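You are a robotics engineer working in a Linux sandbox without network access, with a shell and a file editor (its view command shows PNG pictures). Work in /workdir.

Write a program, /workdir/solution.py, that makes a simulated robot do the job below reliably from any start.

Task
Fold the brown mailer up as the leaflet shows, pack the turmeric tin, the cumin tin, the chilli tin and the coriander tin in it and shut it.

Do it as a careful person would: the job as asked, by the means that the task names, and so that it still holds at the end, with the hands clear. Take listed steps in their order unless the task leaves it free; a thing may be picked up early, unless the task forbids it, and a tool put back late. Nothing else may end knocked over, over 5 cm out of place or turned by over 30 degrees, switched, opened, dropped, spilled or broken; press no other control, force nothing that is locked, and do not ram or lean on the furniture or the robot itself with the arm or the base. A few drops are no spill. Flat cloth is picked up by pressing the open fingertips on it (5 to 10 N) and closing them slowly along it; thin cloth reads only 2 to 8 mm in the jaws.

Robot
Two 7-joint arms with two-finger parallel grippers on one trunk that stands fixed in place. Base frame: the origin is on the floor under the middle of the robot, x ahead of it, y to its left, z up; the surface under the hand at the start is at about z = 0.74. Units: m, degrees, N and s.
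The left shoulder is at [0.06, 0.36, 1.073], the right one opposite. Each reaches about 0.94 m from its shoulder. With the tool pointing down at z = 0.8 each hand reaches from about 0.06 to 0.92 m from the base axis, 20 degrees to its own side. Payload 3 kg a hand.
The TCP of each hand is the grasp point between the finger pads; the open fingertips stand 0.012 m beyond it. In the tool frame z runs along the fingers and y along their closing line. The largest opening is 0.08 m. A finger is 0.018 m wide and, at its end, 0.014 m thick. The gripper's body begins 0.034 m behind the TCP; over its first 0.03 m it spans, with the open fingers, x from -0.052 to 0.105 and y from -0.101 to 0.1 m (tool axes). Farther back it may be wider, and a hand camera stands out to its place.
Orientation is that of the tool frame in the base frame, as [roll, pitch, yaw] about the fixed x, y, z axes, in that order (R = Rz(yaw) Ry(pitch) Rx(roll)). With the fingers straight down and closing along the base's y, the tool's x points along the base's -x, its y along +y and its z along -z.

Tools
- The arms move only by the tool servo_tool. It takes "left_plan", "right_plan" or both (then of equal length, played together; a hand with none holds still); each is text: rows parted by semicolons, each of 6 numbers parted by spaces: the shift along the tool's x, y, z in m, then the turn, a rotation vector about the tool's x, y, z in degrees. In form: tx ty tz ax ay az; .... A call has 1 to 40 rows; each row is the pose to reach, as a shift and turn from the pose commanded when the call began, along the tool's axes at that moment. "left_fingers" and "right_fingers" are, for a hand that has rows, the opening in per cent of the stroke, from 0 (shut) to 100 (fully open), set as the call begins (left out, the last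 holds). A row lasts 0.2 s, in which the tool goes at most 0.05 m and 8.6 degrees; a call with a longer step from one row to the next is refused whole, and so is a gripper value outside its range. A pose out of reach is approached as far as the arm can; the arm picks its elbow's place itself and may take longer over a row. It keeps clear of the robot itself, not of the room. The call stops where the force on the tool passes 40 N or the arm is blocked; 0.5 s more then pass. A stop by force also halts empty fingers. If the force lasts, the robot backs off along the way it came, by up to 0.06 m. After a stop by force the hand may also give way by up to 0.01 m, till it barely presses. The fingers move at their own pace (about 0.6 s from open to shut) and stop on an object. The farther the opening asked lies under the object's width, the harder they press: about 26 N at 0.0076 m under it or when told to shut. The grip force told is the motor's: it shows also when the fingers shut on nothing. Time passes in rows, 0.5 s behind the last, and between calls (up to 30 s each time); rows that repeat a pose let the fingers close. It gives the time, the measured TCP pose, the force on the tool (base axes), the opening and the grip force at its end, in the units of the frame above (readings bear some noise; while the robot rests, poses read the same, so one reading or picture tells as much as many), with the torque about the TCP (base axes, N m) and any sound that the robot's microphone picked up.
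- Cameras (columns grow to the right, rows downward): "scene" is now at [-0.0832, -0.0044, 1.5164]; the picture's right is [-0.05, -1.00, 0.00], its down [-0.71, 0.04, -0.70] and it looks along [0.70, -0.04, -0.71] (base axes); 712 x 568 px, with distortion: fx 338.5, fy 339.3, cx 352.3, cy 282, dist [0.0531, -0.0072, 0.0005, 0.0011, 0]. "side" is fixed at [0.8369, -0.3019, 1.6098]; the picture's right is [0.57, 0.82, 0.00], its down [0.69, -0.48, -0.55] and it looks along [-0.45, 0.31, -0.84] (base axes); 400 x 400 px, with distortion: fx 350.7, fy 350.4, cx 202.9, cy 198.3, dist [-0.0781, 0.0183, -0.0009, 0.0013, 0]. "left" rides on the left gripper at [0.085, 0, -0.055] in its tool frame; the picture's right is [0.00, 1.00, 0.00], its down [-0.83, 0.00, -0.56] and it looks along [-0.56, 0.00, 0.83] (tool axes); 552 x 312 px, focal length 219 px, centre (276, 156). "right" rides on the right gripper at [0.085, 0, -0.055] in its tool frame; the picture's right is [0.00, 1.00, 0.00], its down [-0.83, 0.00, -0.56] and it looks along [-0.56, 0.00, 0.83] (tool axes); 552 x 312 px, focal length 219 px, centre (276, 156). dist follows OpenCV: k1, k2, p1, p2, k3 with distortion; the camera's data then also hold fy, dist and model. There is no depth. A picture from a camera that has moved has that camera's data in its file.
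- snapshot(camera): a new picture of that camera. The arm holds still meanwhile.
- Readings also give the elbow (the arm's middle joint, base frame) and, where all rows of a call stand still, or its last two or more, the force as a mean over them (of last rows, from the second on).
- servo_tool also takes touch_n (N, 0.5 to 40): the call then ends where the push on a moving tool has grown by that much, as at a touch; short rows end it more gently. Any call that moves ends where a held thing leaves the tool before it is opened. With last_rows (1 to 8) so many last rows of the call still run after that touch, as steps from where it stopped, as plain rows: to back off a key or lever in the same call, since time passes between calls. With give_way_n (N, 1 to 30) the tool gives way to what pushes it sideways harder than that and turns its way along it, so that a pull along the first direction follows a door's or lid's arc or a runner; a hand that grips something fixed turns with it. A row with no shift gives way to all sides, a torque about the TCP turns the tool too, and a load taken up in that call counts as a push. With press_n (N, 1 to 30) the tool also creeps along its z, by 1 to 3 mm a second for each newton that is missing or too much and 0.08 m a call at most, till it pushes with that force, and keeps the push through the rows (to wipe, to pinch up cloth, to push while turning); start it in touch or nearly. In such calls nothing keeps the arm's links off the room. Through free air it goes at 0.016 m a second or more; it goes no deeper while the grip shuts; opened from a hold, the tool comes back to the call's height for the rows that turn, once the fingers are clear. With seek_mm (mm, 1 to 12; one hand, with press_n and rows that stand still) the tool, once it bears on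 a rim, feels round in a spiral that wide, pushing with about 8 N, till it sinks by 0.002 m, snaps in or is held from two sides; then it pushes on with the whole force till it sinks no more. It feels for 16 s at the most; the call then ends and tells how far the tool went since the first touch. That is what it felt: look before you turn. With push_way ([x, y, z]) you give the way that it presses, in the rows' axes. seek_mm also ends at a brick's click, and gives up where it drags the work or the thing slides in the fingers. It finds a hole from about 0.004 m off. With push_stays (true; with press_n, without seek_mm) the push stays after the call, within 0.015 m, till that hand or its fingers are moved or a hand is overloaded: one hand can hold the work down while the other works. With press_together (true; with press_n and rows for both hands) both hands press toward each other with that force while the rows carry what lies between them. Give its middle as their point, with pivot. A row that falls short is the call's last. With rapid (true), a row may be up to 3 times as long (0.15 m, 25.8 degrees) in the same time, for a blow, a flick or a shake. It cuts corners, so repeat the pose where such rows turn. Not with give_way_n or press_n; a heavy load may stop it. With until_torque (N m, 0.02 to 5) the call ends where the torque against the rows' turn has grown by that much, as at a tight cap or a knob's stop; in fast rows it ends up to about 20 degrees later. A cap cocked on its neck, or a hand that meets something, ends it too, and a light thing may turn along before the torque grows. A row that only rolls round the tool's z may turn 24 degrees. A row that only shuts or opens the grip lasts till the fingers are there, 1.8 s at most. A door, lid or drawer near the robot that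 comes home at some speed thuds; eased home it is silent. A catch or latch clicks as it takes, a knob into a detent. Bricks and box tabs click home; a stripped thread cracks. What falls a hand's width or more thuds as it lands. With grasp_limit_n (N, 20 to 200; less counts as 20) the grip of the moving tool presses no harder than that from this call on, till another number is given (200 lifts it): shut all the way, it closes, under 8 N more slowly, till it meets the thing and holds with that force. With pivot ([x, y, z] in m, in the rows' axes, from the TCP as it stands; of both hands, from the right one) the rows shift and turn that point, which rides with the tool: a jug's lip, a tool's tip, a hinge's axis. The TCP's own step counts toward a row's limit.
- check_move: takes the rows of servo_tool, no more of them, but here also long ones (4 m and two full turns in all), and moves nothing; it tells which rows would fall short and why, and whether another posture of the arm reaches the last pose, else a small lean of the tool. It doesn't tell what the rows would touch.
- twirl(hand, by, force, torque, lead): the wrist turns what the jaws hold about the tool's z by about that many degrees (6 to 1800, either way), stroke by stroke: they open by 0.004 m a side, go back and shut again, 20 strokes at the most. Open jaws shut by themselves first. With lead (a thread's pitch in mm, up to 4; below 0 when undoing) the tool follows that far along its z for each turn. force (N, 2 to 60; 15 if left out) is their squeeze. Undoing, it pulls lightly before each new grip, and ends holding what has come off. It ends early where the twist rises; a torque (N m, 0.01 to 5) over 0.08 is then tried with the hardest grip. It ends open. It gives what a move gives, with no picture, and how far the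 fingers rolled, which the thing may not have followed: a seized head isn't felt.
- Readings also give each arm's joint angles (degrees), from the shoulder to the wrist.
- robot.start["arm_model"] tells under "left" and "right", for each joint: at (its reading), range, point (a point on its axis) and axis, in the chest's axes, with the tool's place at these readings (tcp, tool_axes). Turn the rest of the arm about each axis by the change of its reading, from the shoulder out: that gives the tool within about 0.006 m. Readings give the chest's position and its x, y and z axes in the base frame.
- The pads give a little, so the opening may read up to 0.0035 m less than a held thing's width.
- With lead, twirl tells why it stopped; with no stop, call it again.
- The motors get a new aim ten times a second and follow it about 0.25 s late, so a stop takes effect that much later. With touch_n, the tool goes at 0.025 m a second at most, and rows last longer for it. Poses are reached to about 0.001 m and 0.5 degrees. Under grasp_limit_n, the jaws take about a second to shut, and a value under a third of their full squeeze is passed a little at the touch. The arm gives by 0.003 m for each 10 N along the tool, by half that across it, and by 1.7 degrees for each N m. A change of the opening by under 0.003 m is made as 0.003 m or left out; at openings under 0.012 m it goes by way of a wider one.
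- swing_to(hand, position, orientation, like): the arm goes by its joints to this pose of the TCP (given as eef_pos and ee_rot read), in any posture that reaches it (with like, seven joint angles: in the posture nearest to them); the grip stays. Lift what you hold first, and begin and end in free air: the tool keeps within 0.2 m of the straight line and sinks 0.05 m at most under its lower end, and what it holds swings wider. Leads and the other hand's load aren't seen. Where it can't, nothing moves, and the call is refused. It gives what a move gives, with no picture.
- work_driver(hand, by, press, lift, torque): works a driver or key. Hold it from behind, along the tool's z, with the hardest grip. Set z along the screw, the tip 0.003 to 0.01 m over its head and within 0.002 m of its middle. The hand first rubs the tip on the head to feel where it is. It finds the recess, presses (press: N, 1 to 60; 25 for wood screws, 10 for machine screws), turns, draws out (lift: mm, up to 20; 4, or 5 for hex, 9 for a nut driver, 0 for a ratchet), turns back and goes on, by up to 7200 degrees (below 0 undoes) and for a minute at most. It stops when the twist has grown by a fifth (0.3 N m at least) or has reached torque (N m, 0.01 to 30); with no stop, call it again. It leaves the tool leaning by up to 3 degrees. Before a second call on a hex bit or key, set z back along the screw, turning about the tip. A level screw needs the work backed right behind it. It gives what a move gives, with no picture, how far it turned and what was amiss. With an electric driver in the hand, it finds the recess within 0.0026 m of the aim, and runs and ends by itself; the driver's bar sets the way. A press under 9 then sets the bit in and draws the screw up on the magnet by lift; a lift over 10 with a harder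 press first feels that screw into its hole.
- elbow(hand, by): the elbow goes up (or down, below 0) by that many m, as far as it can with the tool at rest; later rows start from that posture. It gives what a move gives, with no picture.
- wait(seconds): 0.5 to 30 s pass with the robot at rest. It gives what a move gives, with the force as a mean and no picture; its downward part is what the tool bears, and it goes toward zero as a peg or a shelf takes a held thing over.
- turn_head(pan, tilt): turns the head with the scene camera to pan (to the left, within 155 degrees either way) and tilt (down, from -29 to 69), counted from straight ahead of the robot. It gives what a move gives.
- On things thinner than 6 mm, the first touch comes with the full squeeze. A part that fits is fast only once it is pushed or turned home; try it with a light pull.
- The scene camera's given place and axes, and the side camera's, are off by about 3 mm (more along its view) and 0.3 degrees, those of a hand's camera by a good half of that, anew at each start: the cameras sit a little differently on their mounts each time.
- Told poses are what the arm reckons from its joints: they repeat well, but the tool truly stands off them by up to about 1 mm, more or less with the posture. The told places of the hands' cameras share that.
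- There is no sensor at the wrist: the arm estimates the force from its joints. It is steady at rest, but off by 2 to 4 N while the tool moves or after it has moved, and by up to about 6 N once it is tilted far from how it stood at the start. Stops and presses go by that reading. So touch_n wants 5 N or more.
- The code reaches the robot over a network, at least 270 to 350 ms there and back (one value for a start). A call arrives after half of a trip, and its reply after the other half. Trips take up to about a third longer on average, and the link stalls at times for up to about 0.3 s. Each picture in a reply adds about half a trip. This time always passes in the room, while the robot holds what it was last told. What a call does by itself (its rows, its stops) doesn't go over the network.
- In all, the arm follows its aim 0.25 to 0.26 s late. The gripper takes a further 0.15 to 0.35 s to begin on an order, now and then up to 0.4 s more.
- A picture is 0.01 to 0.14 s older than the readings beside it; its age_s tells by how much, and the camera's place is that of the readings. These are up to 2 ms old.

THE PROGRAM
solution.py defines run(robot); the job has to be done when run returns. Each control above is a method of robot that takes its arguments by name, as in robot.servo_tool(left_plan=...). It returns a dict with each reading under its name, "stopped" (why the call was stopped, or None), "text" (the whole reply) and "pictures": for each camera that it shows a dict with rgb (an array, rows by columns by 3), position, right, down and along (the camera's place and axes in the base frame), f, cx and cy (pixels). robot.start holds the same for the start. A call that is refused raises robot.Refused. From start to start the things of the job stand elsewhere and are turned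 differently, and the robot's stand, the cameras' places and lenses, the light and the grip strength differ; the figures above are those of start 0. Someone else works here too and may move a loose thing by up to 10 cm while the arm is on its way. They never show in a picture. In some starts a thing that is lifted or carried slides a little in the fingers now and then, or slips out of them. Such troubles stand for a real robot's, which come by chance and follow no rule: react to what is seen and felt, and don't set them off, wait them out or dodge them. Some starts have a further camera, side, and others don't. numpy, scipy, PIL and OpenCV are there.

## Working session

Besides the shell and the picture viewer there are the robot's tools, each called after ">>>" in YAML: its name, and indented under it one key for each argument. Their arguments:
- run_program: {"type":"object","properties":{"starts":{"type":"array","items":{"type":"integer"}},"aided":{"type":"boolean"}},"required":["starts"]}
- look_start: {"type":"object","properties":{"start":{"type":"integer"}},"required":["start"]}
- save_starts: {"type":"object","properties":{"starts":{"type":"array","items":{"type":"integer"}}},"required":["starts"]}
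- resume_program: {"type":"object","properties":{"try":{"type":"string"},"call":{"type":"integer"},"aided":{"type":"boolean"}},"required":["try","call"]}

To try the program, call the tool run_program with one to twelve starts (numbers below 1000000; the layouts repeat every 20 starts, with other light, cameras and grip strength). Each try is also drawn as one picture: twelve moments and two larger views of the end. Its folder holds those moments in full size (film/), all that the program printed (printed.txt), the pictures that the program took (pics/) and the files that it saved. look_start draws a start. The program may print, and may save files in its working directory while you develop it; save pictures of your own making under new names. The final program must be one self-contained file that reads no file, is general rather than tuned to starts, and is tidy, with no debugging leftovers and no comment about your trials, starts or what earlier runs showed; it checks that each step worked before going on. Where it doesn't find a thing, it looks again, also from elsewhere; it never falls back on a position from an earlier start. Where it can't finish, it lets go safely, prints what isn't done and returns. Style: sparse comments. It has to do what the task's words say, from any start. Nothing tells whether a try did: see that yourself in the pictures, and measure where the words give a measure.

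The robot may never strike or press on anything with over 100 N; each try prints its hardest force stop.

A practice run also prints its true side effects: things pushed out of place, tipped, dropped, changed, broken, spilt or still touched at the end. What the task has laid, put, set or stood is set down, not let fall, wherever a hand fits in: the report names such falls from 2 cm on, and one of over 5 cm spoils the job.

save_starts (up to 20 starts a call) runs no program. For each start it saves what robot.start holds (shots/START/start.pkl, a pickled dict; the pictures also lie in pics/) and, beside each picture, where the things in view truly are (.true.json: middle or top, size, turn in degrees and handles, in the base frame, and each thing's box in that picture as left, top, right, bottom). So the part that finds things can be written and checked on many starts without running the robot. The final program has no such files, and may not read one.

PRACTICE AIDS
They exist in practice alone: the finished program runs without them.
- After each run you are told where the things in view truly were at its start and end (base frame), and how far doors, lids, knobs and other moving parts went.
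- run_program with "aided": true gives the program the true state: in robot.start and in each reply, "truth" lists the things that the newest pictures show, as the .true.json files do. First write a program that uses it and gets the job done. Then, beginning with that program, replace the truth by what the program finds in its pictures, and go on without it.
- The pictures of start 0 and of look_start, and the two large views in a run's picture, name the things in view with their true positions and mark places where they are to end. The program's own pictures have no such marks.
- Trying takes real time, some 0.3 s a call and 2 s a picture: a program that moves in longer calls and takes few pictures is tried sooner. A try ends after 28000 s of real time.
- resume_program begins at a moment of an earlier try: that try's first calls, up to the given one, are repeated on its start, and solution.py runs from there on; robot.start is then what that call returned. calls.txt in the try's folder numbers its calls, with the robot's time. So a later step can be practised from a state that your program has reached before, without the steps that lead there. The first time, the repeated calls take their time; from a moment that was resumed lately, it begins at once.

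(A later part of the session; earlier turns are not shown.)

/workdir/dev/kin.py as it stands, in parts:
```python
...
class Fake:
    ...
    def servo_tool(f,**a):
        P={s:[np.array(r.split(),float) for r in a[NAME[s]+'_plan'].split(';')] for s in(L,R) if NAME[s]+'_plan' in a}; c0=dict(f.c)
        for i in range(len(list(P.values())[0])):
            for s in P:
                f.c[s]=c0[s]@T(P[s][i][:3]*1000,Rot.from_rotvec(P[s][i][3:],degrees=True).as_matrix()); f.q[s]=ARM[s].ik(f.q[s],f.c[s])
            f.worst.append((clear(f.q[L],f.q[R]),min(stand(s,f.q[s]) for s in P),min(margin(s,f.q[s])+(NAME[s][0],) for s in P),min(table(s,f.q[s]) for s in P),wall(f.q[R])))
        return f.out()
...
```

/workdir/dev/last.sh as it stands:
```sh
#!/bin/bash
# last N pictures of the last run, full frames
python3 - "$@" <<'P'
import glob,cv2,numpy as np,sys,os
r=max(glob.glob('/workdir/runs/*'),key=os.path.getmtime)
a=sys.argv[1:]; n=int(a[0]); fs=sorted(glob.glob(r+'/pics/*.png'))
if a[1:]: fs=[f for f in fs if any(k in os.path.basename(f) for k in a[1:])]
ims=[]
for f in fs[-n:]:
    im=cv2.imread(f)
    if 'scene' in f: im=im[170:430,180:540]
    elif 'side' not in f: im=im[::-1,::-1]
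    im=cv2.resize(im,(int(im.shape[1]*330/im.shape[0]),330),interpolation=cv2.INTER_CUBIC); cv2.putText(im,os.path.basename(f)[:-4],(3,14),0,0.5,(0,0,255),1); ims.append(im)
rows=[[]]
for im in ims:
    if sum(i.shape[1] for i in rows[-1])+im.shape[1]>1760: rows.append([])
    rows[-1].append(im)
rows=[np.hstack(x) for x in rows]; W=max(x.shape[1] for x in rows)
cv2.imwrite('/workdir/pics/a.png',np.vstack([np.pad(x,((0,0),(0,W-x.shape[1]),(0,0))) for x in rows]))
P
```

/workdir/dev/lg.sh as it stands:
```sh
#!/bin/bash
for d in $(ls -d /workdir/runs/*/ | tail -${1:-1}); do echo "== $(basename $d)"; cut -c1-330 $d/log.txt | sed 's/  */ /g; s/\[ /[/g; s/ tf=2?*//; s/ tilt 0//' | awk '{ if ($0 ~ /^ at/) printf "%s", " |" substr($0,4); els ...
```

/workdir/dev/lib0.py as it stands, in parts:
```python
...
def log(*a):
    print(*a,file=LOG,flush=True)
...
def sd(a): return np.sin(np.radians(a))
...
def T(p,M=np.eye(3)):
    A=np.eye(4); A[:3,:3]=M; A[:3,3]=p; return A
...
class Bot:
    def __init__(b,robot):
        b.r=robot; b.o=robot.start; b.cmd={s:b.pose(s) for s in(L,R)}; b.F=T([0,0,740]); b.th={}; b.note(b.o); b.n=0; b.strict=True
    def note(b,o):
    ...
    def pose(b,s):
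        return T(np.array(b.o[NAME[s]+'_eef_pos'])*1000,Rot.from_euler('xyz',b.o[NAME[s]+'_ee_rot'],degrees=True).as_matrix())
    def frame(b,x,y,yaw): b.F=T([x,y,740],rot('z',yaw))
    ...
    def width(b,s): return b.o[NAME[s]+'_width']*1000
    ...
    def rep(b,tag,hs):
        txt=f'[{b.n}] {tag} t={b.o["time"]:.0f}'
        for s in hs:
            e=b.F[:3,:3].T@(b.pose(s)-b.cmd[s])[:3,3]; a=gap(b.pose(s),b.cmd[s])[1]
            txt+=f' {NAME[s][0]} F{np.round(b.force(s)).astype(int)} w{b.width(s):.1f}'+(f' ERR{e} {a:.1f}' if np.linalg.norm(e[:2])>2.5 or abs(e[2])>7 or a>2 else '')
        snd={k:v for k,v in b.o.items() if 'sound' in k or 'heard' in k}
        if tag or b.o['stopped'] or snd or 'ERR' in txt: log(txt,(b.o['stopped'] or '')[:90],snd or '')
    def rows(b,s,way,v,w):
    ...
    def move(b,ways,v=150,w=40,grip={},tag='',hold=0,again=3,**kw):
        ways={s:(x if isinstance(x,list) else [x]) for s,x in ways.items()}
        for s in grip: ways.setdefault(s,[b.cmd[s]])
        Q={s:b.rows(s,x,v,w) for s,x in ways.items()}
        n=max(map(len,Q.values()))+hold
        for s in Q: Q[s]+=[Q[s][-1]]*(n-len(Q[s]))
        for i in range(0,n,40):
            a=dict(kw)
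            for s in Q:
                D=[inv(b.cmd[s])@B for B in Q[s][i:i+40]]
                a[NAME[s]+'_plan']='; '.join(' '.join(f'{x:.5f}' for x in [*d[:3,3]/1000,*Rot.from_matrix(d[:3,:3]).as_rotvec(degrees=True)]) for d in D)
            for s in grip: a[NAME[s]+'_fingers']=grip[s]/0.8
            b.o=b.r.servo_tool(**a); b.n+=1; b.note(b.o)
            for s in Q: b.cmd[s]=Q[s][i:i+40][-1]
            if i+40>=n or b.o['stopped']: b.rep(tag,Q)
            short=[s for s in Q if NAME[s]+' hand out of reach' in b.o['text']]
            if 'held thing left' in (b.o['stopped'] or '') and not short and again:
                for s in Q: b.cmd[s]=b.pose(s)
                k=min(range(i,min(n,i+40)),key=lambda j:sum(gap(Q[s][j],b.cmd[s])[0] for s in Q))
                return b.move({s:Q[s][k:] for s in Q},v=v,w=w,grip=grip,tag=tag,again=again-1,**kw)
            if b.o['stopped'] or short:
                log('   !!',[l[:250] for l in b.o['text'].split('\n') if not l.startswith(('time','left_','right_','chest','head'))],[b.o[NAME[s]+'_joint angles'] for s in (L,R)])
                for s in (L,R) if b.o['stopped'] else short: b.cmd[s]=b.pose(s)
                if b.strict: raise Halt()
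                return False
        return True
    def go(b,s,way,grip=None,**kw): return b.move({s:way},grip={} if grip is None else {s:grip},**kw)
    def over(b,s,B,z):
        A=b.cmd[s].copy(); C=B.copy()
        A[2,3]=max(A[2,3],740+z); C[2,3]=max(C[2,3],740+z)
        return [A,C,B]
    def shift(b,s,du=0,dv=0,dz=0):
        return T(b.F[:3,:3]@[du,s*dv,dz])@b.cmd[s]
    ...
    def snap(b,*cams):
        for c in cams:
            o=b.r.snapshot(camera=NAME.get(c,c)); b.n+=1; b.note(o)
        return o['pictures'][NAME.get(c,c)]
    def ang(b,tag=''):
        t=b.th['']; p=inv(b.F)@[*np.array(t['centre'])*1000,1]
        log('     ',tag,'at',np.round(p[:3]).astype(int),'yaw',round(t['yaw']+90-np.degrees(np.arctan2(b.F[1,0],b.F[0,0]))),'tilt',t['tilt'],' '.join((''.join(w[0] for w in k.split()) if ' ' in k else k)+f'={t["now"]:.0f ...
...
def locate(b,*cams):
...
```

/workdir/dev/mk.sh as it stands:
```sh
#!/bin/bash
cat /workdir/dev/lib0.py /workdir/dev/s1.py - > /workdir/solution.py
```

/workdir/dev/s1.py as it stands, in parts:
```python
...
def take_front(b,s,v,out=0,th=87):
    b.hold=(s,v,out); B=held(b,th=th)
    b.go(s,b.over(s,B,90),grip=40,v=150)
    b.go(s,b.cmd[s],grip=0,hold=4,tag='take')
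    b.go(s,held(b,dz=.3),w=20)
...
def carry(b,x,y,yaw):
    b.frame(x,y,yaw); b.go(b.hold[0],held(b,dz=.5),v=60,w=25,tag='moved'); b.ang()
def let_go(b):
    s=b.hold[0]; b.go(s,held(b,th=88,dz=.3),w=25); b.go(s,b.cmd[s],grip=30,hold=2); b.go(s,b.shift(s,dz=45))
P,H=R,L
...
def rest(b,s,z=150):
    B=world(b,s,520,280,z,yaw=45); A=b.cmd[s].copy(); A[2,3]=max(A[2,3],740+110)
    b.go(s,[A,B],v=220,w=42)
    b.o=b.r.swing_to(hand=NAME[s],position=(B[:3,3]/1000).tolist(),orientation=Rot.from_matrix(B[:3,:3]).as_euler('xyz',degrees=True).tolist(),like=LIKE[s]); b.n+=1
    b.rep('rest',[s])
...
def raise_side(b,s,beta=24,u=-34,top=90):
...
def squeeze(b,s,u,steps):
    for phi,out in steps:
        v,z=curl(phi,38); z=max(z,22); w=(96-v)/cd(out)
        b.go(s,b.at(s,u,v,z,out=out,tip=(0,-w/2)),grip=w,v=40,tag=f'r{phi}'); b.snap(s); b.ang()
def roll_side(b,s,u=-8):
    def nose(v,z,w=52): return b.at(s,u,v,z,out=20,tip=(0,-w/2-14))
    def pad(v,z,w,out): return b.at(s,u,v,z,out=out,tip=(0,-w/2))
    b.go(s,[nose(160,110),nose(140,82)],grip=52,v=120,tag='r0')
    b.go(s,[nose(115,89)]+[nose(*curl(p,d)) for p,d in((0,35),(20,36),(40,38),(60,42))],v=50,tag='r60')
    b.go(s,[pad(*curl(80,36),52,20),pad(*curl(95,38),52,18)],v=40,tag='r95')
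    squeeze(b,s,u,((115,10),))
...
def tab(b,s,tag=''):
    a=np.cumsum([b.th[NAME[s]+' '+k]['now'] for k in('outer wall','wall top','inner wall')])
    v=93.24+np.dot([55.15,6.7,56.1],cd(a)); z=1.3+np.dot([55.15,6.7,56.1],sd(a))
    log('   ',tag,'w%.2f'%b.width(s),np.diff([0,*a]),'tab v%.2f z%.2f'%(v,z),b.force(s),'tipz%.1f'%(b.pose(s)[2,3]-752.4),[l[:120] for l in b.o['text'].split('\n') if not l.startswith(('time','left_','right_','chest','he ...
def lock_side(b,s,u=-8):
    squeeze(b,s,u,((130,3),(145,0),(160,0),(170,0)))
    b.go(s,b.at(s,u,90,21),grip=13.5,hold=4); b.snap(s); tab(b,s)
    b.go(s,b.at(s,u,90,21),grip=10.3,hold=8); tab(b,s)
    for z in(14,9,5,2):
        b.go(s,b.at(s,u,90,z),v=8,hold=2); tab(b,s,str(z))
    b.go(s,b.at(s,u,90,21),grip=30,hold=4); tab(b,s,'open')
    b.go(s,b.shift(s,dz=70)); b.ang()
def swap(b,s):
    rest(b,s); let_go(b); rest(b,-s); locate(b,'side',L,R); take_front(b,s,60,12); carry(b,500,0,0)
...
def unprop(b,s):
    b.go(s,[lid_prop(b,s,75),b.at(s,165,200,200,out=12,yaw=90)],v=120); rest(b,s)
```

>>> resume_program:
  try: "049_start8"
  call: 270
  aided: true

```text
start 8: the program ran to its end; ended at 557 s after 17 calls; force stops 0; side effects: none; picture: runs/050_start8/film.png
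truly, at the start (base frame, m): brown mailer middle [0.36, -0.059, 0.741], turned -74.0 degrees; turmeric tin middle [0.498, 0.28, 0.753], turned 157.0 degrees; brown mailer inside top [0.363, -0.058, 0.743], turned -74.0 degrees; cumin tin middle [0.472, 0.191, 0.753], turned 104.0 degrees; chilli tin middle [0.506, -0.215, 0.753], turned -12.0 degrees; coriander tin middle [0.645, -0.335, 0.753], turned -128.0 degrees; brown mailer left lid wing middle [0.488, 0.083, 0.741], turned to 0.0 degrees (shut 90.0, open 0.0); brown mailer left back ear middle [0.406, 0.072, 0.741], turned to 0.0 degrees (shut 90.0, open 0.0); brown mailer tuck flap middle [0.589, 0.005, 0.741], turned to -0.0 degrees (shut 90.0, open 0.0); brown mailer right inner wall middle [0.409, -0.235, 0.741], turned to 0.0 degrees (shut 90.0, open 0.0); leaflet middle [0.735, -0.014, 0.887], turned -89.0 degrees; brown mailer lid middle [0.515, -0.016, 0.741], turned to -0.0 degrees (shut 90.0, open 0.0); brown mailer left inner wall middle [0.311, 0.116, 0.741], turned to 0.0 degrees (shut 90.0, open 0.0); brown mailer right wall top middle [0.401, -0.205, 0.741], turned to 0.0 degrees (shut 90.0, open 0.0); brown mailer left wall top middle [0.319, 0.087, 0.741], turned to 0.0 degrees (shut 90.0, open 0.0); brown mailer right back ear middle [0.467, -0.147, 0.741], turned to 0.0 degrees (shut 90.0, open 0.0)
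truly, at the end (base frame, m): brown mailer middle [0.49, -0.003, 0.741], turned -84.0 degrees; turmeric tin middle [0.609, 0.29, 0.753], turned -158.0 degrees; brown mailer inside top [0.494, -0.003, 0.743], turned -84.0 degrees; cumin tin middle [0.609, 0.37, 0.753], turned 119.0 degrees; chilli tin middle [0.58, -0.29, 0.753], turned -27.0 degrees; coriander tin middle [0.645, -0.335, 0.753], turned -128.0 degrees; brown mailer right inner wall middle [0.499, -0.089, 0.771], turned to 99.4 degrees (shut 90.0, open 0.0); brown mailer right outer wall middle [0.499, -0.096, 0.769], turned to 89.6 degrees (shut 90.0, open 0.0); brown mailer right wall top middle [0.499, -0.093, 0.797], turned to 79.8 degrees (shut 90.0, open 0.0); brown mailer right front ear middle [0.468, -0.096, 0.768], turned to 89.5 degrees (shut 90.0, open 0.0); brown mailer right back ear middle [0.529, -0.09, 0.767], turned to 89.5 degrees (shut 90.0, open 0.0); brown mailer tuck flap middle [0.535, 0.001, 0.925], turned to 1.5 degrees (shut 90.0, open 0.0); brown mailer left lid wing middle [0.529, 0.103, 0.85], turned to 0.2 degrees (shut 90.0, open 0.0); brown mailer right lid wing middle [0.55, -0.1, 0.85], turned to -0.5 degrees (shut 90.0, open 0.0); brown mailer front wall middle [0.435, -0.009, 0.769], turned to 87.9 degrees (shut 90.0, open 0.0); brown mailer lid middle [0.54, 0.002, 0.849], turned to 1.5 degrees (shut 90.0, open 0.0)
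truly, parts that move: brown mailer left lid wing turns from 90 (shut) to 0 (open) degrees: 0 at the start, 0 to 0.8 on the way, 0.2 at the end; brown mailer left back ear turns from 90 (shut) to 0 (open) degrees: 0 at the start, -5 to 126.5 on the way, 72.9 at the end; brown mailer tuck flap turns from 90 (shut) to 0 (open) degrees: -0 at the start, -0 to 5.2 on the way, 1.5 at the end; brown mailer right inner wall turns from 90 (shut) to 0 (open) degrees: 0 at the start, 0 to 111.1 on the way, 99.4 at the end; brown mailer lid turns from 90 (shut) to 0 (open) degrees: -0 at the start, -0.9 to 14.4 on the way, 1.5 at the end; brown mailer left inner wall turns from 90 (shut) to 0 (open) degrees: 0 at the start, 0 to 0.2 on the way, 0.1 at the end; brown mailer right wall top turns from 90 (shut) to 0 (open) degrees: 0 at the start, 0 to 89.4 on the way, 79.8 at the end; brown mailer left wall top turns from 90 (shut) to 0 (open) degrees: 0 at the start, -0.1 to 0.1 on the way, -0.1 at the end
```

```bash
cd /workdir; dev/lg.sh | grep -v '^\[' | cut -c1-200
```

```text
== 050_start8

 start w16.90 [89.1 69.4 100.4] tab v77.07 z3.85 [0.6 -0.2 1.3] tipz22.5 ['taken']
 w13.50 [89.5 71.1 103.8] tab v81.93 z2.84 [1.3 1.1 3. ] tipz21.3 []
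 w9.40 [90. 69.7 110.4] tab v87.05 z2.67 [0.8 -0.6 -1. ] tipz21.0 []
 (14, 90) w9.40 [90. 69.5 110.6] tab v87.06 z2.70 [-4.7 -4.9 17.1] tipz21.0 []
 (11, 91) w9.40 [90. 69.5 110.6] tab v87.06 z2.70 [-6.4 -3.7 24.8] tipz20.8 []
 (8, 91.5) w9.40 [90. 69.8 110.3] tab v87.05 z2.66 [-6.2 -3.4 29. ] tipz20.6 []
 (8, 92.5) w9.40 [90. 70.2 109.9] tab v87.03 z2.62 [-6.6 -1.5 29.7] tipz20.5 []
 (8, 90) w9.40 [90. 70.4 109.7] tab v87.03 z2.60 [-6.9 -6.6 30.9] tipz20.5 []
 (5, 91.5) w9.40 [89.9 70.7 109.4] tab v87.02 z2.58 [-7. -4.8 32.3] tipz19.0 ['the right wrist leant on something, up to 4 N']
 (5, 93) w9.40 [89.9 71. 109.1] tab v87.01 z2.54 [-6.9 -2.9 31.7] tipz18.8 []
 (5, 90) w9.60 [90.2 79.8 100.6] tab v87.04 z1.52 [-6.4 -4.8 30.7] tipz18.0 ['the right wrist leant on something, up to 5 N', 'heard: click, click']
 (2, 92) w9.60 [90. 80.1 100.3] tab v87.03 z1.50 [-4.5 -3.5 33.6] tipz16.2 ['the right wrist leant on something, up to 5 N']
 (2, 93.5) w9.40 [89.9 80.2 100.2] tab v87.03 z1.50 [-4.1 -0.7 31.4] tipz16.0 []
 (2, 90.5) w9.60 [90.3 80.2 100.2] tab v87.03 z1.46 [-4.8 -4.6 33.2] tipz15.9 ['the right wrist leant on something, up to 4 N']
 (0, 92) w9.40 [90. 80.5 99.9] tab v87.02 z1.46 [-4.1 -3.4 33.8] tipz14.5 ['the right wrist leant on something, up to 5 N']
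 open w30.40 [89.6 79.8 99.4] tab v85.86 z1.59 [1.1 -1.4 -1.2] tipz20.6 ['the right wrist leant on something, up to 5 N']
```

```bash
cd /workdir; dev/mk.sh <<'E'
def main(b):
    b.frame(500,0,0); b.strict=False; s=R; u=-8
    b.snap(s); tab(b,s,'start')
    def at(z,dv=0,roll=0): return b.at(s,u,90+dv+sd(roll)*20,z,out=-roll)
    b.go(s,at(17),grip=13.5,hold=4); tab(b,s)
    for w in(10.8,10.8,10.5):
        b.go(s,at(17),grip=w,hold=8); tab(b,s)
        if 9.9<b.width(s)<11.3: break
        b.go(s,at(17),grip=14,hold=4)
    for a in((12,0,0),(9,.5,0),(9,.5,1),(9,.5,2),(6,1,0),(6,1,1),(6,1,2),(6,1,3),(3,1,0),(3,1,2),(3,1,3)):
        b.go(s,at(*a),v=8,hold=1); tab(b,s,str(a))
    b.go(s,at(21),grip=30,hold=4); tab(b,s,'open')
E
```

```text
(no output)
```

>>> resume_program:
  try: "049_start8"
  call: 270
  aided: true

```text
start 8: the program ran to its end; ended at 565 s after 20 calls; force stops 0; side effects: kit flap is still touched; picture: runs/051_start8/film.png
truly, at the start (base frame, m): brown mailer middle [0.36, -0.059, 0.741], turned -74.0 degrees; turmeric tin middle [0.498, 0.28, 0.753], turned 157.0 degrees; brown mailer inside top [0.363, -0.058, 0.743], turned -74.0 degrees; cumin tin middle [0.472, 0.191, 0.753], turned 104.0 degrees; chilli tin middle [0.506, -0.215, 0.753], turned -12.0 degrees; coriander tin middle [0.645, -0.335, 0.753], turned -128.0 degrees; brown mailer left lid wing middle [0.488, 0.083, 0.741], turned to 0.0 degrees (shut 90.0, open 0.0); brown mailer left back ear middle [0.406, 0.072, 0.741], turned to 0.0 degrees (shut 90.0, open 0.0); brown mailer tuck flap middle [0.589, 0.005, 0.741], turned to -0.0 degrees (shut 90.0, open 0.0); brown mailer right inner wall middle [0.409, -0.235, 0.741], turned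 to 0.0 degrees (shut 90.0, open 0.0); leaflet middle [0.735, -0.014, 0.887], turned -89.0 degrees; brown mailer lid middle [0.515, -0.016, 0.741], turned to -0.0 degrees (shut 90.0, open 0.0); brown mailer left inner wall middle [0.311, 0.116, 0.741], turned to 0.0 degrees (shut 90.0, open 0.0); brown mailer right wall top middle [0.401, -0.205, 0.741], turned to 0.0 degrees (shut 90.0, open 0.0); brown mailer left wall top middle [0.319, 0.087, 0.741], turned to 0.0 degrees (shut 90.0, open 0.0); brown mailer right back ear middle [0.467, -0.147, 0.741], turned to 0.0 degrees (shut 90.0, open 0.0)
truly, at the end (base frame, m): brown mailer middle [0.493, 0.0, 0.742], turned -85.0 degrees; turmeric tin middle [0.609, 0.29, 0.753], turned -158.0 degrees; brown mailer inside top [0.497, 0.001, 0.743], turned -85.0 degrees; cumin tin middle [0.609, 0.37, 0.753], turned 119.0 degrees; chilli tin middle [0.58, -0.29, 0.753], turned -27.0 degrees; coriander tin middle [0.645, -0.335, 0.753], turned -128.0 degrees; brown mailer right inner wall middle [0.499, -0.086, 0.77], turned to 94.3 degrees (shut 90.0, open 0.0); brown mailer right outer wall middle [0.5, -0.093, 0.769], turned to 89.5 degrees (shut 90.0, open 0.0); brown mailer right wall top middle [0.5, -0.09, 0.797], turned to 84.9 degrees (shut 90.0, open 0.0); brown mailer right front ear middle [0.469, -0.092, 0.768], turned to 89.5 degrees (shut 90.0, open 0.0); brown mailer tuck flap middle [0.534, 0.004, 0.925], turned to 1.8 degrees (shut 90.0, open 0.0); brown mailer left lid wing middle [0.533, 0.106, 0.85], turned to 0.2 degrees (shut 90.0, open 0.0); brown mailer right lid wing middle [0.549, -0.097, 0.85], turned to -0.5 degrees (shut 90.0, open 0.0); brown mailer lid middle [0.541, 0.004, 0.849], turned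 to 3.0 degrees (shut 90.0, open 0.0); brown mailer front wall middle [0.438, -0.004, 0.769], turned to 88.0 degrees (shut 90.0, open 0.0); brown mailer back wall middle [0.546, 0.005, 0.769], turned to 91.4 degrees (shut 90.0, open 0.0)
truly, parts that move: brown mailer left lid wing turns from 90 (shut) to 0 (open) degrees: 0 at the start, 0 to 0.2 on the way, 0.2 at the end; brown mailer left back ear turns from 90 (shut) to 0 (open) degrees: 0 at the start, 0 to 0 on the way, 0 at the end; brown mailer tuck flap turns from 90 (shut) to 0 (open) degrees: -0 at the start, -0 to 2.4 on the way, 1.8 at the end; brown mailer right inner wall turns from 90 (shut) to 0 (open) degrees: 0 at the start, 0 to 110 on the way, 94.3 at the end; brown mailer lid turns from 90 (shut) to 0 (open) degrees: -0 at the start, -0 to 4.5 on the way, 3 at the end; brown mailer left inner wall turns from 90 (shut) to 0 (open) degrees: 0 at the start, 0 to 0 on the way, 0 at the end; brown mailer right wall top turns from 90 (shut) to 0 (open) degrees: 0 at the start, 0 to 86.1 on the way, 84.9 at the end; brown mailer left wall top turns from 90 (shut) to 0 (open) degrees: 0 at the start, 0 to 0 on the way, 0 at the end
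```

```bash
cd /workdir; dev/lg.sh | grep -v '^\[' | cut -c1-200
```

```text
== 051_start8

 start w16.90 [89.1 69.4 100.4] tab v77.07 z3.85 [0.6 -0.2 1.3] tipz22.5 ['taken']
 w13.80 [89.5 71.2 103.6] tab v81.83 z2.84 [1.1 -0.4 2.6] tipz18.1 []
 w11.40 [89.8 69.8 108.3] tab v85.10 z2.72 [0.7 -1. 0.3] tipz17.6 []
 w10.90 [89.9 69.6 109.5] tab v86.08 z2.70 [0.6 -1.1 0.4] tipz17.6 []
 (12, 0, 0) w10.90 [89.9 69.6 109.9] tab v86.47 z2.70 [0.5 -1.6 3.6] tipz13.1 []
 (9, 0.5, 0) w10.90 [89.9 69.6 109.6] tab v86.18 z2.70 [-2.1 -3.7 11. ] tipz13.0 []
 (9, 0.5, 1) w10.70 [89.9 70.1 110. ] tab v87.04 z2.64 [-2.6 -3.3 10.7] tipz13.0 []
 (9, 0.5, 2) w10.90 [89.9 70.1 110. ] tab v87.04 z2.64 [-3.3 -1.9 10.1] tipz13.0 []
 (6, 1, 0) w11.40 [89.8 70. 108.8] tab v85.77 z2.68 [-2.9 -2.4 17.1] tipz13.1 []
 (6, 1, 1) w10.90 [89.9 70.2 109.4] tab v86.55 z2.63 [-3. -2.3 17.2] tipz13.0 []
 (6, 1, 2) w10.90 [89.9 70.6 109.5] tab v87.02 z2.59 [-4.2 -3.6 17.2] tipz13.0 []
 (6, 1, 3) w10.90 [89.9 70.6 109.5] tab v87.02 z2.59 [-3.7 -3.4 17.1] tipz13.1 []
 (3, 1, 0) w11.70 [89.7 70.8 108.1] tab v85.84 z2.60 [-5. -3.7 25.8] tipz13.0 []
 (3, 1, 2) w11.20 [89.8 71.6 107.8] tab v86.30 z2.49 [-5.5 -2. 25.1] tipz12.9 []
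 (3, 1, 3) w11.20 [89.8 86.1 94.4] tab v87.04 z0.83 [-3.9 -1.7 21.3] tipz11.4 ['heard: click, click']
 open w30.20 [89.5 84.9 94.3] tab v85.78 z1.02 [-0.6 -1.4 -0.5] tipz21.2 []
```

```bash
cd /workdir; python3 - <<'E'
s=open('dev/s1.py').read()
a=s.index('def lock_side('); c=s.index('def swap(')
s=s[:a]+'''def lock_side(b,s,u=-8,roll=True):
    def at(z,dv=0,roll=0): return b.at(s,u,90+dv+sd(roll)*20,z,out=-roll)
    if roll: squeeze(b,s,u,((130,3),(145,0),(160,0)))
    b.heard=''
    for _ in range(3):
        b.go(s,at(19),grip=14,hold=4)
        for w in(10.7,10.5):
            b.go(s,at(19),grip=w,hold=7)
            if b.width(s)<11.1: break
        tab(b,s)
        b.go(s,at(11),v=15)
        for z in(6,3,1):
            b.go(s,[at(z,1,0),at(z,1,3),at(z,1,.5),at(z,1,3)],v=10,w=5); tab(b,s,str(z))
            if 'click' in b.heard: break
        if 'click' in b.heard: break
    b.go(s,[at(2,1,1),at(1,1,2.5),at(1,1,1)],v=10,w=5); tab(b,s,'home')
    b.go(s,at(21),grip=30,hold=4); tab(b,s,'open')
    b.go(s,b.shift(s,dz=70)); b.ang()
'''+s[c:]
s=s.replace('''    b.go(s,b.over(s,B,90),grip=40,v=150)
''','''    A=T(b.F[:3,:3]@[-10,0,0])@B; C=T(b.F[:3,:3]@[-45,0,40])@B
    b.go(s,b.over(s,C,90)[:2]+[T([0,0,40])@A,A],grip=40,v=150)
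    b.go(s,B,grip=22,v=40)
''')
s=s.replace("b.go(s,b.cmd[s],grip=30,hold=2); b.go(s,b.shift(s,dz=45))","b.go(s,b.shift(s,du=-8),grip=36,v=15); b.go(s,[b.shift(s,dz=45),b.shift(s,du=-35,dz=50)])")
open('dev/s1.py','w').write(s)
s=open('dev/lib0.py').read()
s=s.replace("b.n=0; b.strict=True","b.n=0; b.strict=True; b.heard=''").replace("b.o=b.r.servo_tool(**a); b.n+=1;","b.o=b.r.servo_tool(**a); b.heard+=str(b.o.get('heard') or ''); b.n+=1;")
s=s.replace("if tag or b.o['stopped'] or snd or 'ERR' in txt: log(txt,(b.o['stopped'] or '')[:90],snd or '')","if tag or (b.o['stopped'] and 'held thing' not in b.o['stopped']) or snd: log(txt,(b.o['stopped'] or '')[:70],snd or '')")
open('dev/lib0.py','w').write(s)
E
dev/mk.sh <<'E'
def main(b):
    b.frame(500,0,0); b.snap(R)
    lock_side(b,R,roll=False)
    unprop(b,L); rest(b,R); locate(b,'side',L,R)
    take_front(b,R,60,12,th=89); carry(b,500,0,0)
    raise_side(b,L,beta=22); roll_side(b,L); lock_side(b,L)
    rest(b,L); let_go(b); rest(b,R); locate(b,'scene','side',L,R)
E
```

```text
(no output)
```

>>> resume_program:
  try: "049_start8"
  call: 270
  aided: true

```text
start 8: the program ran to its end; ended at 548 s after 10 calls; force stops 1, the hardest at 40 N; side effects: kit right side is still touched; kit right inner is still touched; kit flap is still touched; picture: runs/052_start8/film.png
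truly, at the start (base frame, m): brown mailer middle [0.36, -0.059, 0.741], turned -74.0 degrees; turmeric tin middle [0.498, 0.28, 0.753], turned 157.0 degrees; brown mailer inside top [0.363, -0.058, 0.743], turned -74.0 degrees; cumin tin middle [0.472, 0.191, 0.753], turned 104.0 degrees; chilli tin middle [0.506, -0.215, 0.753], turned -12.0 degrees; coriander tin middle [0.645, -0.335, 0.753], turned -128.0 degrees; brown mailer left lid wing middle [0.488, 0.083, 0.741], turned to 0.0 degrees (shut 90.0, open 0.0); brown mailer left back ear middle [0.406, 0.072, 0.741], turned to 0.0 degrees (shut 90.0, open 0.0); brown mailer tuck flap middle [0.589, 0.005, 0.741], turned to -0.0 degrees (shut 90.0, open 0.0); brown mailer right inner wall middle [0.409, -0.235, 0.741], turned to 0.0 degrees (shut 90.0, open 0.0); leaflet middle [0.735, -0.014, 0.887], turned -89.0 degrees; brown mailer lid middle [0.515, -0.016, 0.741], turned to -0.0 degrees (shut 90.0, open 0.0); brown mailer left inner wall middle [0.311, 0.116, 0.741], turned to 0.0 degrees (shut 90.0, open 0.0); brown mailer right wall top middle [0.401, -0.205, 0.741], turned to 0.0 degrees (shut 90.0, open 0.0); brown mailer left wall top middle [0.319, 0.087, 0.741], turned to 0.0 degrees (shut 90.0, open 0.0); brown mailer right back ear middle [0.467, -0.147, 0.741], turned to 0.0 degrees (shut 90.0, open 0.0)
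truly, at the end (base frame, m): brown mailer middle [0.501, 0.001, 0.742], turned -89.0 degrees; turmeric tin middle [0.609, 0.29, 0.753], turned -158.0 degrees; brown mailer inside top [0.505, 0.001, 0.743], turned -89.0 degrees; cumin tin middle [0.609, 0.37, 0.753], turned 119.0 degrees; chilli tin middle [0.58, -0.29, 0.753], turned -27.0 degrees; coriander tin middle [0.645, -0.335, 0.753], turned -128.0 degrees; brown mailer right outer wall middle [0.503, -0.092, 0.769], turned to 90.3 degrees (shut 90.0, open 0.0); brown mailer right inner wall middle [0.503, -0.086, 0.771], turned to 99.7 degrees (shut 90.0, open 0.0); brown mailer right front ear middle [0.471, -0.09, 0.769], turned to 89.8 degrees (shut 90.0, open 0.0); brown mailer right wall top middle [0.503, -0.088, 0.797], turned to 80.7 degrees (shut 90.0, open 0.0); brown mailer tuck flap middle [0.536, 0.002, 0.924], turned to 2.6 degrees (shut 90.0, open 0.0); brown mailer left lid wing middle [0.544, 0.104, 0.849], turned to 0.2 degrees (shut 90.0, open 0.0); brown mailer right lid wing middle [0.549, -0.1, 0.849], turned to -0.5 degrees (shut 90.0, open 0.0); brown mailer front wall middle [0.445, 0.0, 0.769], turned to 87.2 degrees (shut 90.0, open 0.0); brown mailer lid middle [0.547, 0.002, 0.849], turned to 5.8 degrees (shut 90.0, open 0.0); brown mailer back wall middle [0.554, 0.002, 0.769], turned to 91.4 degrees (shut 90.0, open 0.0)
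truly, parts that move: brown mailer left lid wing turns from 90 (shut) to 0 (open) degrees: 0 at the start, 0 to 0.2 on the way, 0.2 at the end; brown mailer left back ear turns from 90 (shut) to 0 (open) degrees: 0 at the start, 0 to 0 on the way, 0 at the end; brown mailer tuck flap turns from 90 (shut) to 0 (open) degrees: -0 at the start, -0 to 3.2 on the way, 2.6 at the end; brown mailer right inner wall turns from 90 (shut) to 0 (open) degrees: 0 at the start, 0 to 110.1 on the way, 99.7 at the end; brown mailer lid turns from 90 (shut) to 0 (open) degrees: -0 at the start, -0 to 5.8 on the way, 5.8 at the end; brown mailer left inner wall turns from 90 (shut) to 0 (open) degrees: 0 at the start, 0 to 0 on the way, 0 at the end; brown mailer right wall top turns from 90 (shut) to 0 (open) degrees: 0 at the start, 0 to 80.7 on the way, 80.7 at the end; brown mailer left wall top turns from 90 (shut) to 0 (open) degrees: 0 at the start, 0 to 0 on the way, 0 at the end
```

```bash
cd /workdir; dev/lg.sh | cut -c1-220; dev/last.sh 4
```

```text
== 052_start8

 w9.10 [90. 70. 110.1] tab v87.04 z2.64 [0.2 -1.4 3.3] tipz19.5 ['the right wrist leant on something, up to 5 N']
 6 w9.40 [90.4 71.7 108.4] tab v86.97 z2.41 [-4.7 -6.1 31.2] tipz18.9 ['the right wrist leant on something, up to 6 N']
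[7] t=545 r F[-6 -9 37] w9.6 ERR[1.6 2.2 14.2] 1.1 {'heard': 'click, click'}
 3 w9.60 [90.4 80.5 99.9] tab v87.02 z1.41 [-6. -9.3 36.8] tipz17.2 ['the right wrist leant on something, up to 8 N', 'heard: click, click']
[8] t=547 r F[-2 -3 6] w9.4 ERR[1.3 1.8 16. ] 1.0 stopped in row 3 (right hand): the force on the tool passed its limit 
 !! ["right joints allow a turn about the tool's z of: [130.0, -280.0]", 'the right wrist leant on something, up to 6 N', 'stops so far: 1, the hardest at 40 N', 'stopped in row 3 (right hand): the force on the tool pass
HALT
```

```bash
cd /workdir; python3 - <<'E'
s=open('dev/s1.py').read()
a=s.index('def lock_side('); c=s.index('def swap(')
s=s[:a]+'''def lock_side(b,s,u=-8,roll=True):
    def at(z,dv=0,roll=0): return b.at(s,u,90+dv+sd(roll)*20,z,out=-roll)
    def tip(): return b.pose(s)[2,3]-752.4
    def rock(depths,until):
        for d in depths:
            z=min(tip(),15)-d
            b.go(s,[at(z,1,0),at(z,1,3),at(z,1,.5),at(z,1,2.5)],v=12,w=6); tab(b,s,str(d))
            if until(): return True
    if roll: squeeze(b,s,u,((130,3),(145,0),(160,0)))
    b.heard=''; b.strict=False
    for _ in range(3):
        b.go(s,at(15),grip=14,hold=4)
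        b.go(s,at(15),grip=10.6,hold=7); tab(b,s)
        if rock((8,10,12,13),lambda:'click' in b.heard): break
    b.go(s,at(15),grip=16,hold=4); tab(b,s)
    rock((8,11,12.5),lambda:tip()<11.3)
    b.strict=True
    b.go(s,at(21),grip=30,hold=4); tab(b,s,'open')
    b.go(s,b.shift(s,dz=70)); b.ang()
'''+s[c:]
open('dev/s1.py','w').write(s)
E
dev/mk.sh <<'E'
def main(b):
    b.frame(500,0,0); b.snap(R)
    lock_side(b,R,roll=False)
    unprop(b,L); rest(b,R); locate(b,'side',L,R)
    take_front(b,R,60,12,th=89); carry(b,500,0,0)
    raise_side(b,L,beta=22); roll_side(b,L); lock_side(b,L)
    rest(b,L); let_go(b); rest(b,R); locate(b,'scene','side',L,R)
E
```

```text
(no output)
```

>>> resume_program:
  try: "049_start8"
  call: 270
  aided: true

```text
start 8: the program ran to its end; ended at 715 s after 97 calls; force stops 3, the hardest at 43 N; side effects: none; picture: runs/053_start8/film.png
truly, at the start (base frame, m): brown mailer middle [0.36, -0.059, 0.741], turned -74.0 degrees; turmeric tin middle [0.498, 0.28, 0.753], turned 157.0 degrees; brown mailer inside top [0.363, -0.058, 0.743], turned -74.0 degrees; cumin tin middle [0.472, 0.191, 0.753], turned 104.0 degrees; chilli tin middle [0.506, -0.215, 0.753], turned -12.0 degrees; coriander tin middle [0.645, -0.335, 0.753], turned -128.0 degrees; brown mailer left lid wing middle [0.488, 0.083, 0.741], turned to 0.0 degrees (shut 90.0, open 0.0); brown mailer left back ear middle [0.406, 0.072, 0.741], turned to 0.0 degrees (shut 90.0, open 0.0); brown mailer tuck flap middle [0.589, 0.005, 0.741], turned to -0.0 degrees (shut 90.0, open 0.0); brown mailer right inner wall middle [0.409, -0.235, 0.741], turned to 0.0 degrees (shut 90.0, open 0.0); leaflet middle [0.735, -0.014, 0.887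], turned -89.0 degrees; brown mailer lid middle [0.515, -0.016, 0.741], turned to -0.0 degrees (shut 90.0, open 0.0); brown mailer left inner wall middle [0.311, 0.116, 0.741], turned to 0.0 degrees (shut 90.0, open 0.0); brown mailer right wall top middle [0.401, -0.205, 0.741], turned to 0.0 degrees (shut 90.0, open 0.0); brown mailer left wall top middle [0.319, 0.087, 0.741], turned to 0.0 degrees (shut 90.0, open 0.0); brown mailer right back ear middle [0.467, -0.147, 0.741], turned to 0.0 degrees (shut 90.0, open 0.0)
truly, at the end (base frame, m): brown mailer middle [0.496, -0.001, 0.741], turned -90.0 degrees; turmeric tin middle [0.609, 0.29, 0.753], turned -158.0 degrees; brown mailer inside top [0.5, -0.001, 0.743], turned -90.0 degrees; cumin tin middle [0.609, 0.37, 0.753], turned 119.0 degrees; chilli tin middle [0.58, -0.29, 0.753], turned -27.0 degrees; coriander tin middle [0.645, -0.335, 0.753], turned -128.0 degrees; brown mailer right lid wing middle [0.555, -0.103, 0.85], turned to -0.5 degrees (shut 90.0, open 0.0); brown mailer left lid wing middle [0.554, 0.1, 0.85], turned to 3.2 degrees (shut 90.0, open 0.0); brown mailer right wall top middle [0.496, -0.092, 0.796], turned to 91.0 degrees (shut 90.0, open 0.0); brown mailer left wall top middle [0.496, 0.089, 0.798], turned to 69.8 degrees (shut 90.0, open 0.0); brown mailer right outer wall middle [0.496, -0.095, 0.769], turned to 89.5 degrees (shut 90.0, open 0.0); brown mailer left outer wall middle [0.496, 0.092, 0.769], turned to 89.7 degrees (shut 90.0, open 0.0); brown mailer right back ear middle [0.528, -0.092, 0.768], turned to 89.4 degrees (shut 90.0, open 0.0); brown mailer left back ear middle [0.528, 0.089, 0.768], turned to 89.5 degrees (shut 90.0, open 0.0); brown mailer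 right inner wall middle [0.496, -0.088, 0.769], turned to 88.2 degrees (shut 90.0, open 0.0); brown mailer left inner wall middle [0.496, 0.084, 0.772], turned to 107.3 degrees (shut 90.0, open 0.0)
truly, parts that move: brown mailer left lid wing turns from 90 (shut) to 0 (open) degrees: 0 at the start, 0 to 10.7 on the way, 3.2 at the end; brown mailer left back ear turns from 90 (shut) to 0 (open) degrees: 0 at the start, 0 to 90.1 on the way, 89.5 at the end; brown mailer tuck flap turns from 90 (shut) to 0 (open) degrees: -0 at the start, -0 to 2.4 on the way, 1.5 at the end; brown mailer right inner wall turns from 90 (shut) to 0 (open) degrees: 0 at the start, 0 to 110 on the way, 88.2 at the end; brown mailer lid turns from 90 (shut) to 0 (open) degrees: -0 at the start, -1.4 to 5 on the way, -0.9 at the end; brown mailer left inner wall turns from 90 (shut) to 0 (open) degrees: 0 at the start, 0 to 108.7 on the way, 107.3 at the end; brown mailer right wall top turns from 90 (shut) to 0 (open) degrees: 0 at the start, 0 to 92.6 on the way, 91 at the end; brown mailer left wall top turns from 90 (shut) to 0 (open) degrees: 0 at the start, -0.1 to 99.3 on the way, 69.8 at the end
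```

```bash
cd /workdir; dev/lg.sh | cut -c1-200; dev/last.sh 4
```

```text
== 053_start8

 w10.90 [89.9 70.3 108.9] tab v86.15 z2.63 [-0.3 -0.9 4.1] tipz16.3 []
 8 w10.70 [89.9 70.5 109.6] tab v87.02 z2.60 [-2.6 -2.2 13.9] tipz13.1 []
 10 w10.90 [89.8 71.7 108. ] tab v86.59 z2.48 [-6. -4.3 24. ] tipz12.9 []
[8] t=550 r F[-5 -4 24] w11.2 ERR[1.6 1.8 9.6] 0.6 {'heard': 'click, click'}
 12 w11.20 [89.6 92.6 87.9] tab v87.03 z0.09 [-4.7 -3.7 23.7] tipz10.5 ['heard: click, click']
 w16.10 [89.5 91.1 88.1] tab v85.75 z0.29 [0.6 -0.6 2.1] tipz14.7 []
 8 w16.10 [89.8 91.5 88.1] tab v86.15 z0.20 [-0.8 -0.9 10.1] tipz11.0 []
 open w30.20 [89.5 91.1 88.2] tab v85.85 z0.29 [1.3 -1.4 -0.5] tipz20.8 [] | [-8 1 1] yaw 6 bw=91 fw=88 lid=2 rfe=89 riw=88 row=90 rwt=91
[15] rest t=565 l F[0 0 0] w0.0 
[17] rest t=570 r F[0 -1 0] w30.2 
frame 491.7 1.0 6.5 | [0 0 1] yaw 0 lbe=73 rfe=89 riw=88 row=90 rwt=91
[23] take t=580 r F[0 -2 0] w2.9 
[25] moved t=582 r F[0 -1 1] w2.9  | [1 0 2] yaw 0 bw=91 fw=90 lbe=73? lfe=87 rbe=90 rfe=90 riw=88 row=90 rwt=91
[27] pitched t=588 r F[1 -2 -2] w2.9  | [5 0 24] yaw 0 tilt 19 bw=91 fw=90 lbe=73? lfe=87? rbe=90 rfe=90 riw=88 row=90 rwt=91
[29] under t=590 l F[-2 1 0] w0.0  | [5 0 24] yaw 0 tilt 19 bw=91 fw=90 lbe=73? lfe=87 rbe=90? rfe=90? riw=88? row=90 rwt=91
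[32] level t=593 r F[0 -2 1] w2.9 l F[-1 3 1] w0.0  | [1 -1 2] yaw 0 bw=90 fw=90 lbe=73 lfe=87 liw=6 low=8 lwt=6 rbe=90? rfe=90? riw=88? row=90 rwt=91
[35] down t=596 r F[-2 -2 8] w2.9 
[36] 25 t=598 l F[-1 3 0] w0.0  | [1 -1 2] yaw 0 bw=88 fw=90 lbe=74 lfe=87 liw=12 low=16 lwt=14 rbe=90? rfe=90? riw=88? row=90 rwt=91
[38] 50 t=601 l F[0 3 -1] w0.0  | [1 -1 2] yaw 0 bw=87 fw=90 lbe=81 lfe=87 liw=8 low=40 lwt=17 rbe=90? rfe=90? riw=88? row=90 rwt=91
[40] 90 t=606 l F[0 10 1] w0.0 ERR[2.1 2.9 1.2] 1.4  | [6 -5 3] yaw -3 tilt 1 bw=88 fw=90 lbe=88 lfe=89 liw=6 llw=11 low=79 lwt=14 rbe=90? rfe=90? riw=88? row=90 rwt=91
[42] phi30 t=608 l F[-1 4 2] w0.0  | [2 -2 2] yaw 0 bw=86 fw=90 lbe=90 lfe=90 liw=8 low=90 lwt=18 rbe=90? rfe=90? riw=88? row=90 rwt=91
[44] phi60 t=610 l F[-1 2 4] w0.0  | [2 -1 1] yaw 0 bw=86 fw=90 lbe=90 lfe=90 liw=13 low=90 lwt=42 rbe=90? rfe=90? riw=88? row=90 rwt=91
[46] phi90 t=612 l F[0 1 4] w0.0  | [2 -1 1] yaw 0 bw=86 fw=90 lbe=90 lfe=90 liw=9 low=90 lwt=92 rbe=90? rfe=90? riw=88? row=90 rwt=91
[48] off t=616 l F[0 1 0] w0.0  | [1 0 2] yaw 0 bw=88 fw=90 lbe=90? lfe=88 liw=2 llw=3 low=49 lwt=47 rbe=90? rfe=90? riw=88? row=90 rwt=91
[52] r0 t=622 l F[0 2 1] w52.3 
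[53] r60 t=625 l F[0 3 0] w52.3 
[54] r95 t=627 l F[1 3 2] w52.3 
[55] r115 t=628 l F[-1 1 3] w43.4  | [1 0 1] yaw 0 bw=88? fw=90 lbe=89 lfe=90 liw=12 llw=3 low=89 lwt=98 rbe=90? rfe=90? riw=88 row=90 rwt=91
[57] r130 t=630 l F[-1 0 2] w38.5  | [0 0 2] yaw 0 bw=88? fw=90 lbe=89 lfe=90 liw=28 llw=3? low=89 lwt=99 rbe=89 rfe=90? riw=88 row=90 rwt=91
[59] r145 t=633 l F[1 -1 3] w31.7  | [0 0 2] yaw 0 bw=88? fw=90 lbe=89 lfe=90 liw=44 llw=3? low=89 lwt=98 rbe=89 rfe=90? riw=88 row=90 rwt=91
[61] r160 t=635 l F[1 -2 1] w23.1  | [0 0 1] yaw 0 bw=88? fw=90 lbe=90 lfe=90 liw=58 llw=3? low=90 lwt=99 rbe=89 rfe=90? riw=88 row=90 rwt=91
 w17.40 [89.5 82.8 82.9] tab v72.75 z3.11 [-4.8 -3.5 20.3] tipz22.5 []
[65] t=642 l F[1 4 4] w12.5 ERR[0.4 -3.1 15.9] 3.9 stopped in row 5 (left hand): the force on the tool passed its limit a 
 !! ["left joints allow a turn about the tool's z of: [290.0, -90.0]", 'stops so far: 1, the hardest at 43 N', 'stopped in row 5 (left hand): the force on the tool passed its limit at 43 N (the readin
 8 w12.50 [90.1 70.9 102.7] tab v80.65 z2.87 [1.3 4.4 4.4] tipz22.9 ['stops so far: 1, the hardest at 43 N', 'stopped in row 5 (left hand): the force on the tool passed its limit at 43 N (the readings
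 10 w12.50 [90.4 69.4 106.4] tab v82.85 z2.79 [-1.5 -0.7 24.6] tipz13.4 ['stops so far: 1, the hardest at 43 N']
 12 w12.50 [90.4 69.4 106.4] tab v82.85 z2.79 [-4.2 1.4 31.9] tipz13.4 ['stops so far: 1, the hardest at 43 N']
 13 w12.50 [90.4 69.4 106.4] tab v82.85 z2.79 [-4.5 3.3 35.3] tipz13.4 ['stops so far: 1, the hardest at 43 N']
 w11.20 [89.8 70.4 107.3] tab v84.68 z2.67 [0.4 2.5 0.9] tipz14.3 ['stops so far: 1, the hardest at 43 N']
[71] t=658 l F[-1 2 1] w11.2 ERR[0.2 -2.3 7.3] 2.2 stopped in row 4 (left hand): the force on the tool passed its limit a 
 !! ["left joints allow a turn about the tool's z of: [290.0, -90.0]", 'stops so far: 2, the hardest at 43 N', 'stopped in row 4 (left hand): the force on the tool passed its limit at 40 N (the readin
 8 w11.20 [89.8 70.5 107.3] tab v84.78 z2.66 [-1. 2.2 0.9] tipz13.6 ['stops so far: 2, the hardest at 43 N', 'stopped in row 4 (left hand): the force on the tool passed its limit at 40 N (the readings
 10 w11.40 [90.5 69.5 108.2] tab v84.70 z2.67 [-4.5 2.2 23.9] tipz13.5 ['stops so far: 2, the hardest at 43 N']
 12 w11.20 [90.5 69.5 108.2] tab v84.70 z2.67 [-6.7 0.9 28.2] tipz13.4 ['stops so far: 2, the hardest at 43 N']
 13 w11.20 [90.4 69.6 108.2] tab v84.80 z2.67 [-5.4 1.2 29.7] tipz13.4 ['stops so far: 2, the hardest at 43 N']
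 w10.90 [89.8 70.4 107.8] tab v85.17 z2.65 [0.7 -0.8 0.1] tipz14.6 ['stops so far: 2, the hardest at 43 N']
 8 w11.20 [90.4 69.5 108.7] tab v85.19 z2.67 [-2.6 0.6 15.5] tipz13.7 ['stops so far: 2, the hardest at 43 N']
[78] t=678 l F[-1 -3 2] w10.9 ERR[1.3 -1.9 9.8] 2.0 stopped in row 10 (left hand): the force on the tool passed its limit 
 !! ["left joints allow a turn about the tool's z of: [290.0, -90.0]", 'stops so far: 3, the hardest at 43 N', 'stopped in row 10 (left hand): the force on the tool passed its limit at 40 N (the readi
 10 w10.90 [89.8 70.4 107.9] tab v85.27 z2.65 [-0.8 -2.7 1.6] tipz13.5 ['stops so far: 3, the hardest at 43 N', 'stopped in row 10 (left hand): the force on the tool passed its limit at 40 N (the read
 12 w11.20 [90.5 69.5 108.7] tab v85.19 z2.65 [-2.7 2.1 29.6] tipz13.4 ['stops so far: 3, the hardest at 43 N']
 13 w10.90 [90.5 69.5 108.7] tab v85.19 z2.65 [-6.3 3.1 31.8] tipz13.4 ['stops so far: 3, the hardest at 43 N']
 w16.10 [89.8 69.8 108.3] tab v85.10 z2.72 [0.5 2. -1.4] tipz14.8 ['stops so far: 3, the hardest at 43 N']
 8 w16.10 [90.2 69.6 108.4] tab v85.00 z2.69 [-3.8 2.2 17.2] tipz13.6 ['stops so far: 3, the hardest at 43 N']
 11 w16.10 [90.5 69.5 108.3] tab v84.80 z2.66 [-6.1 6.8 27.4] tipz13.6 ['stops so far: 3, the hardest at 43 N']
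 12.5 w16.10 [90.5 69.6 108.1] tab v84.70 z2.66 [-7.5 5.7 30.2] tipz13.8 ['stops so far: 3, the hardest at 43 N']
 open w29.90 [89.7 69.8 107.8] tab v84.61 z2.76 [-0.3 1.3 0.6] tipz20.7 ['stops so far: 3, the hardest at 43 N'] | [1 0 2] yaw 0 bw=88? fw=90 lbe=90 lfe=90 liw=108 llw=3 low=90 lwt=70 rbe=89? rfe=90? 
[88] rest t=705 l F[0 1 -1] w29.9 
[93] rest t=713 r F[0 1 0] w35.9 
frame 496.0 -1.3 0.0 | [0 0 1] yaw 0 lbe=90 liw=107 llw=3 low=90 lwt=70 rbe=89 riw=88 row=90 rwt=91
```

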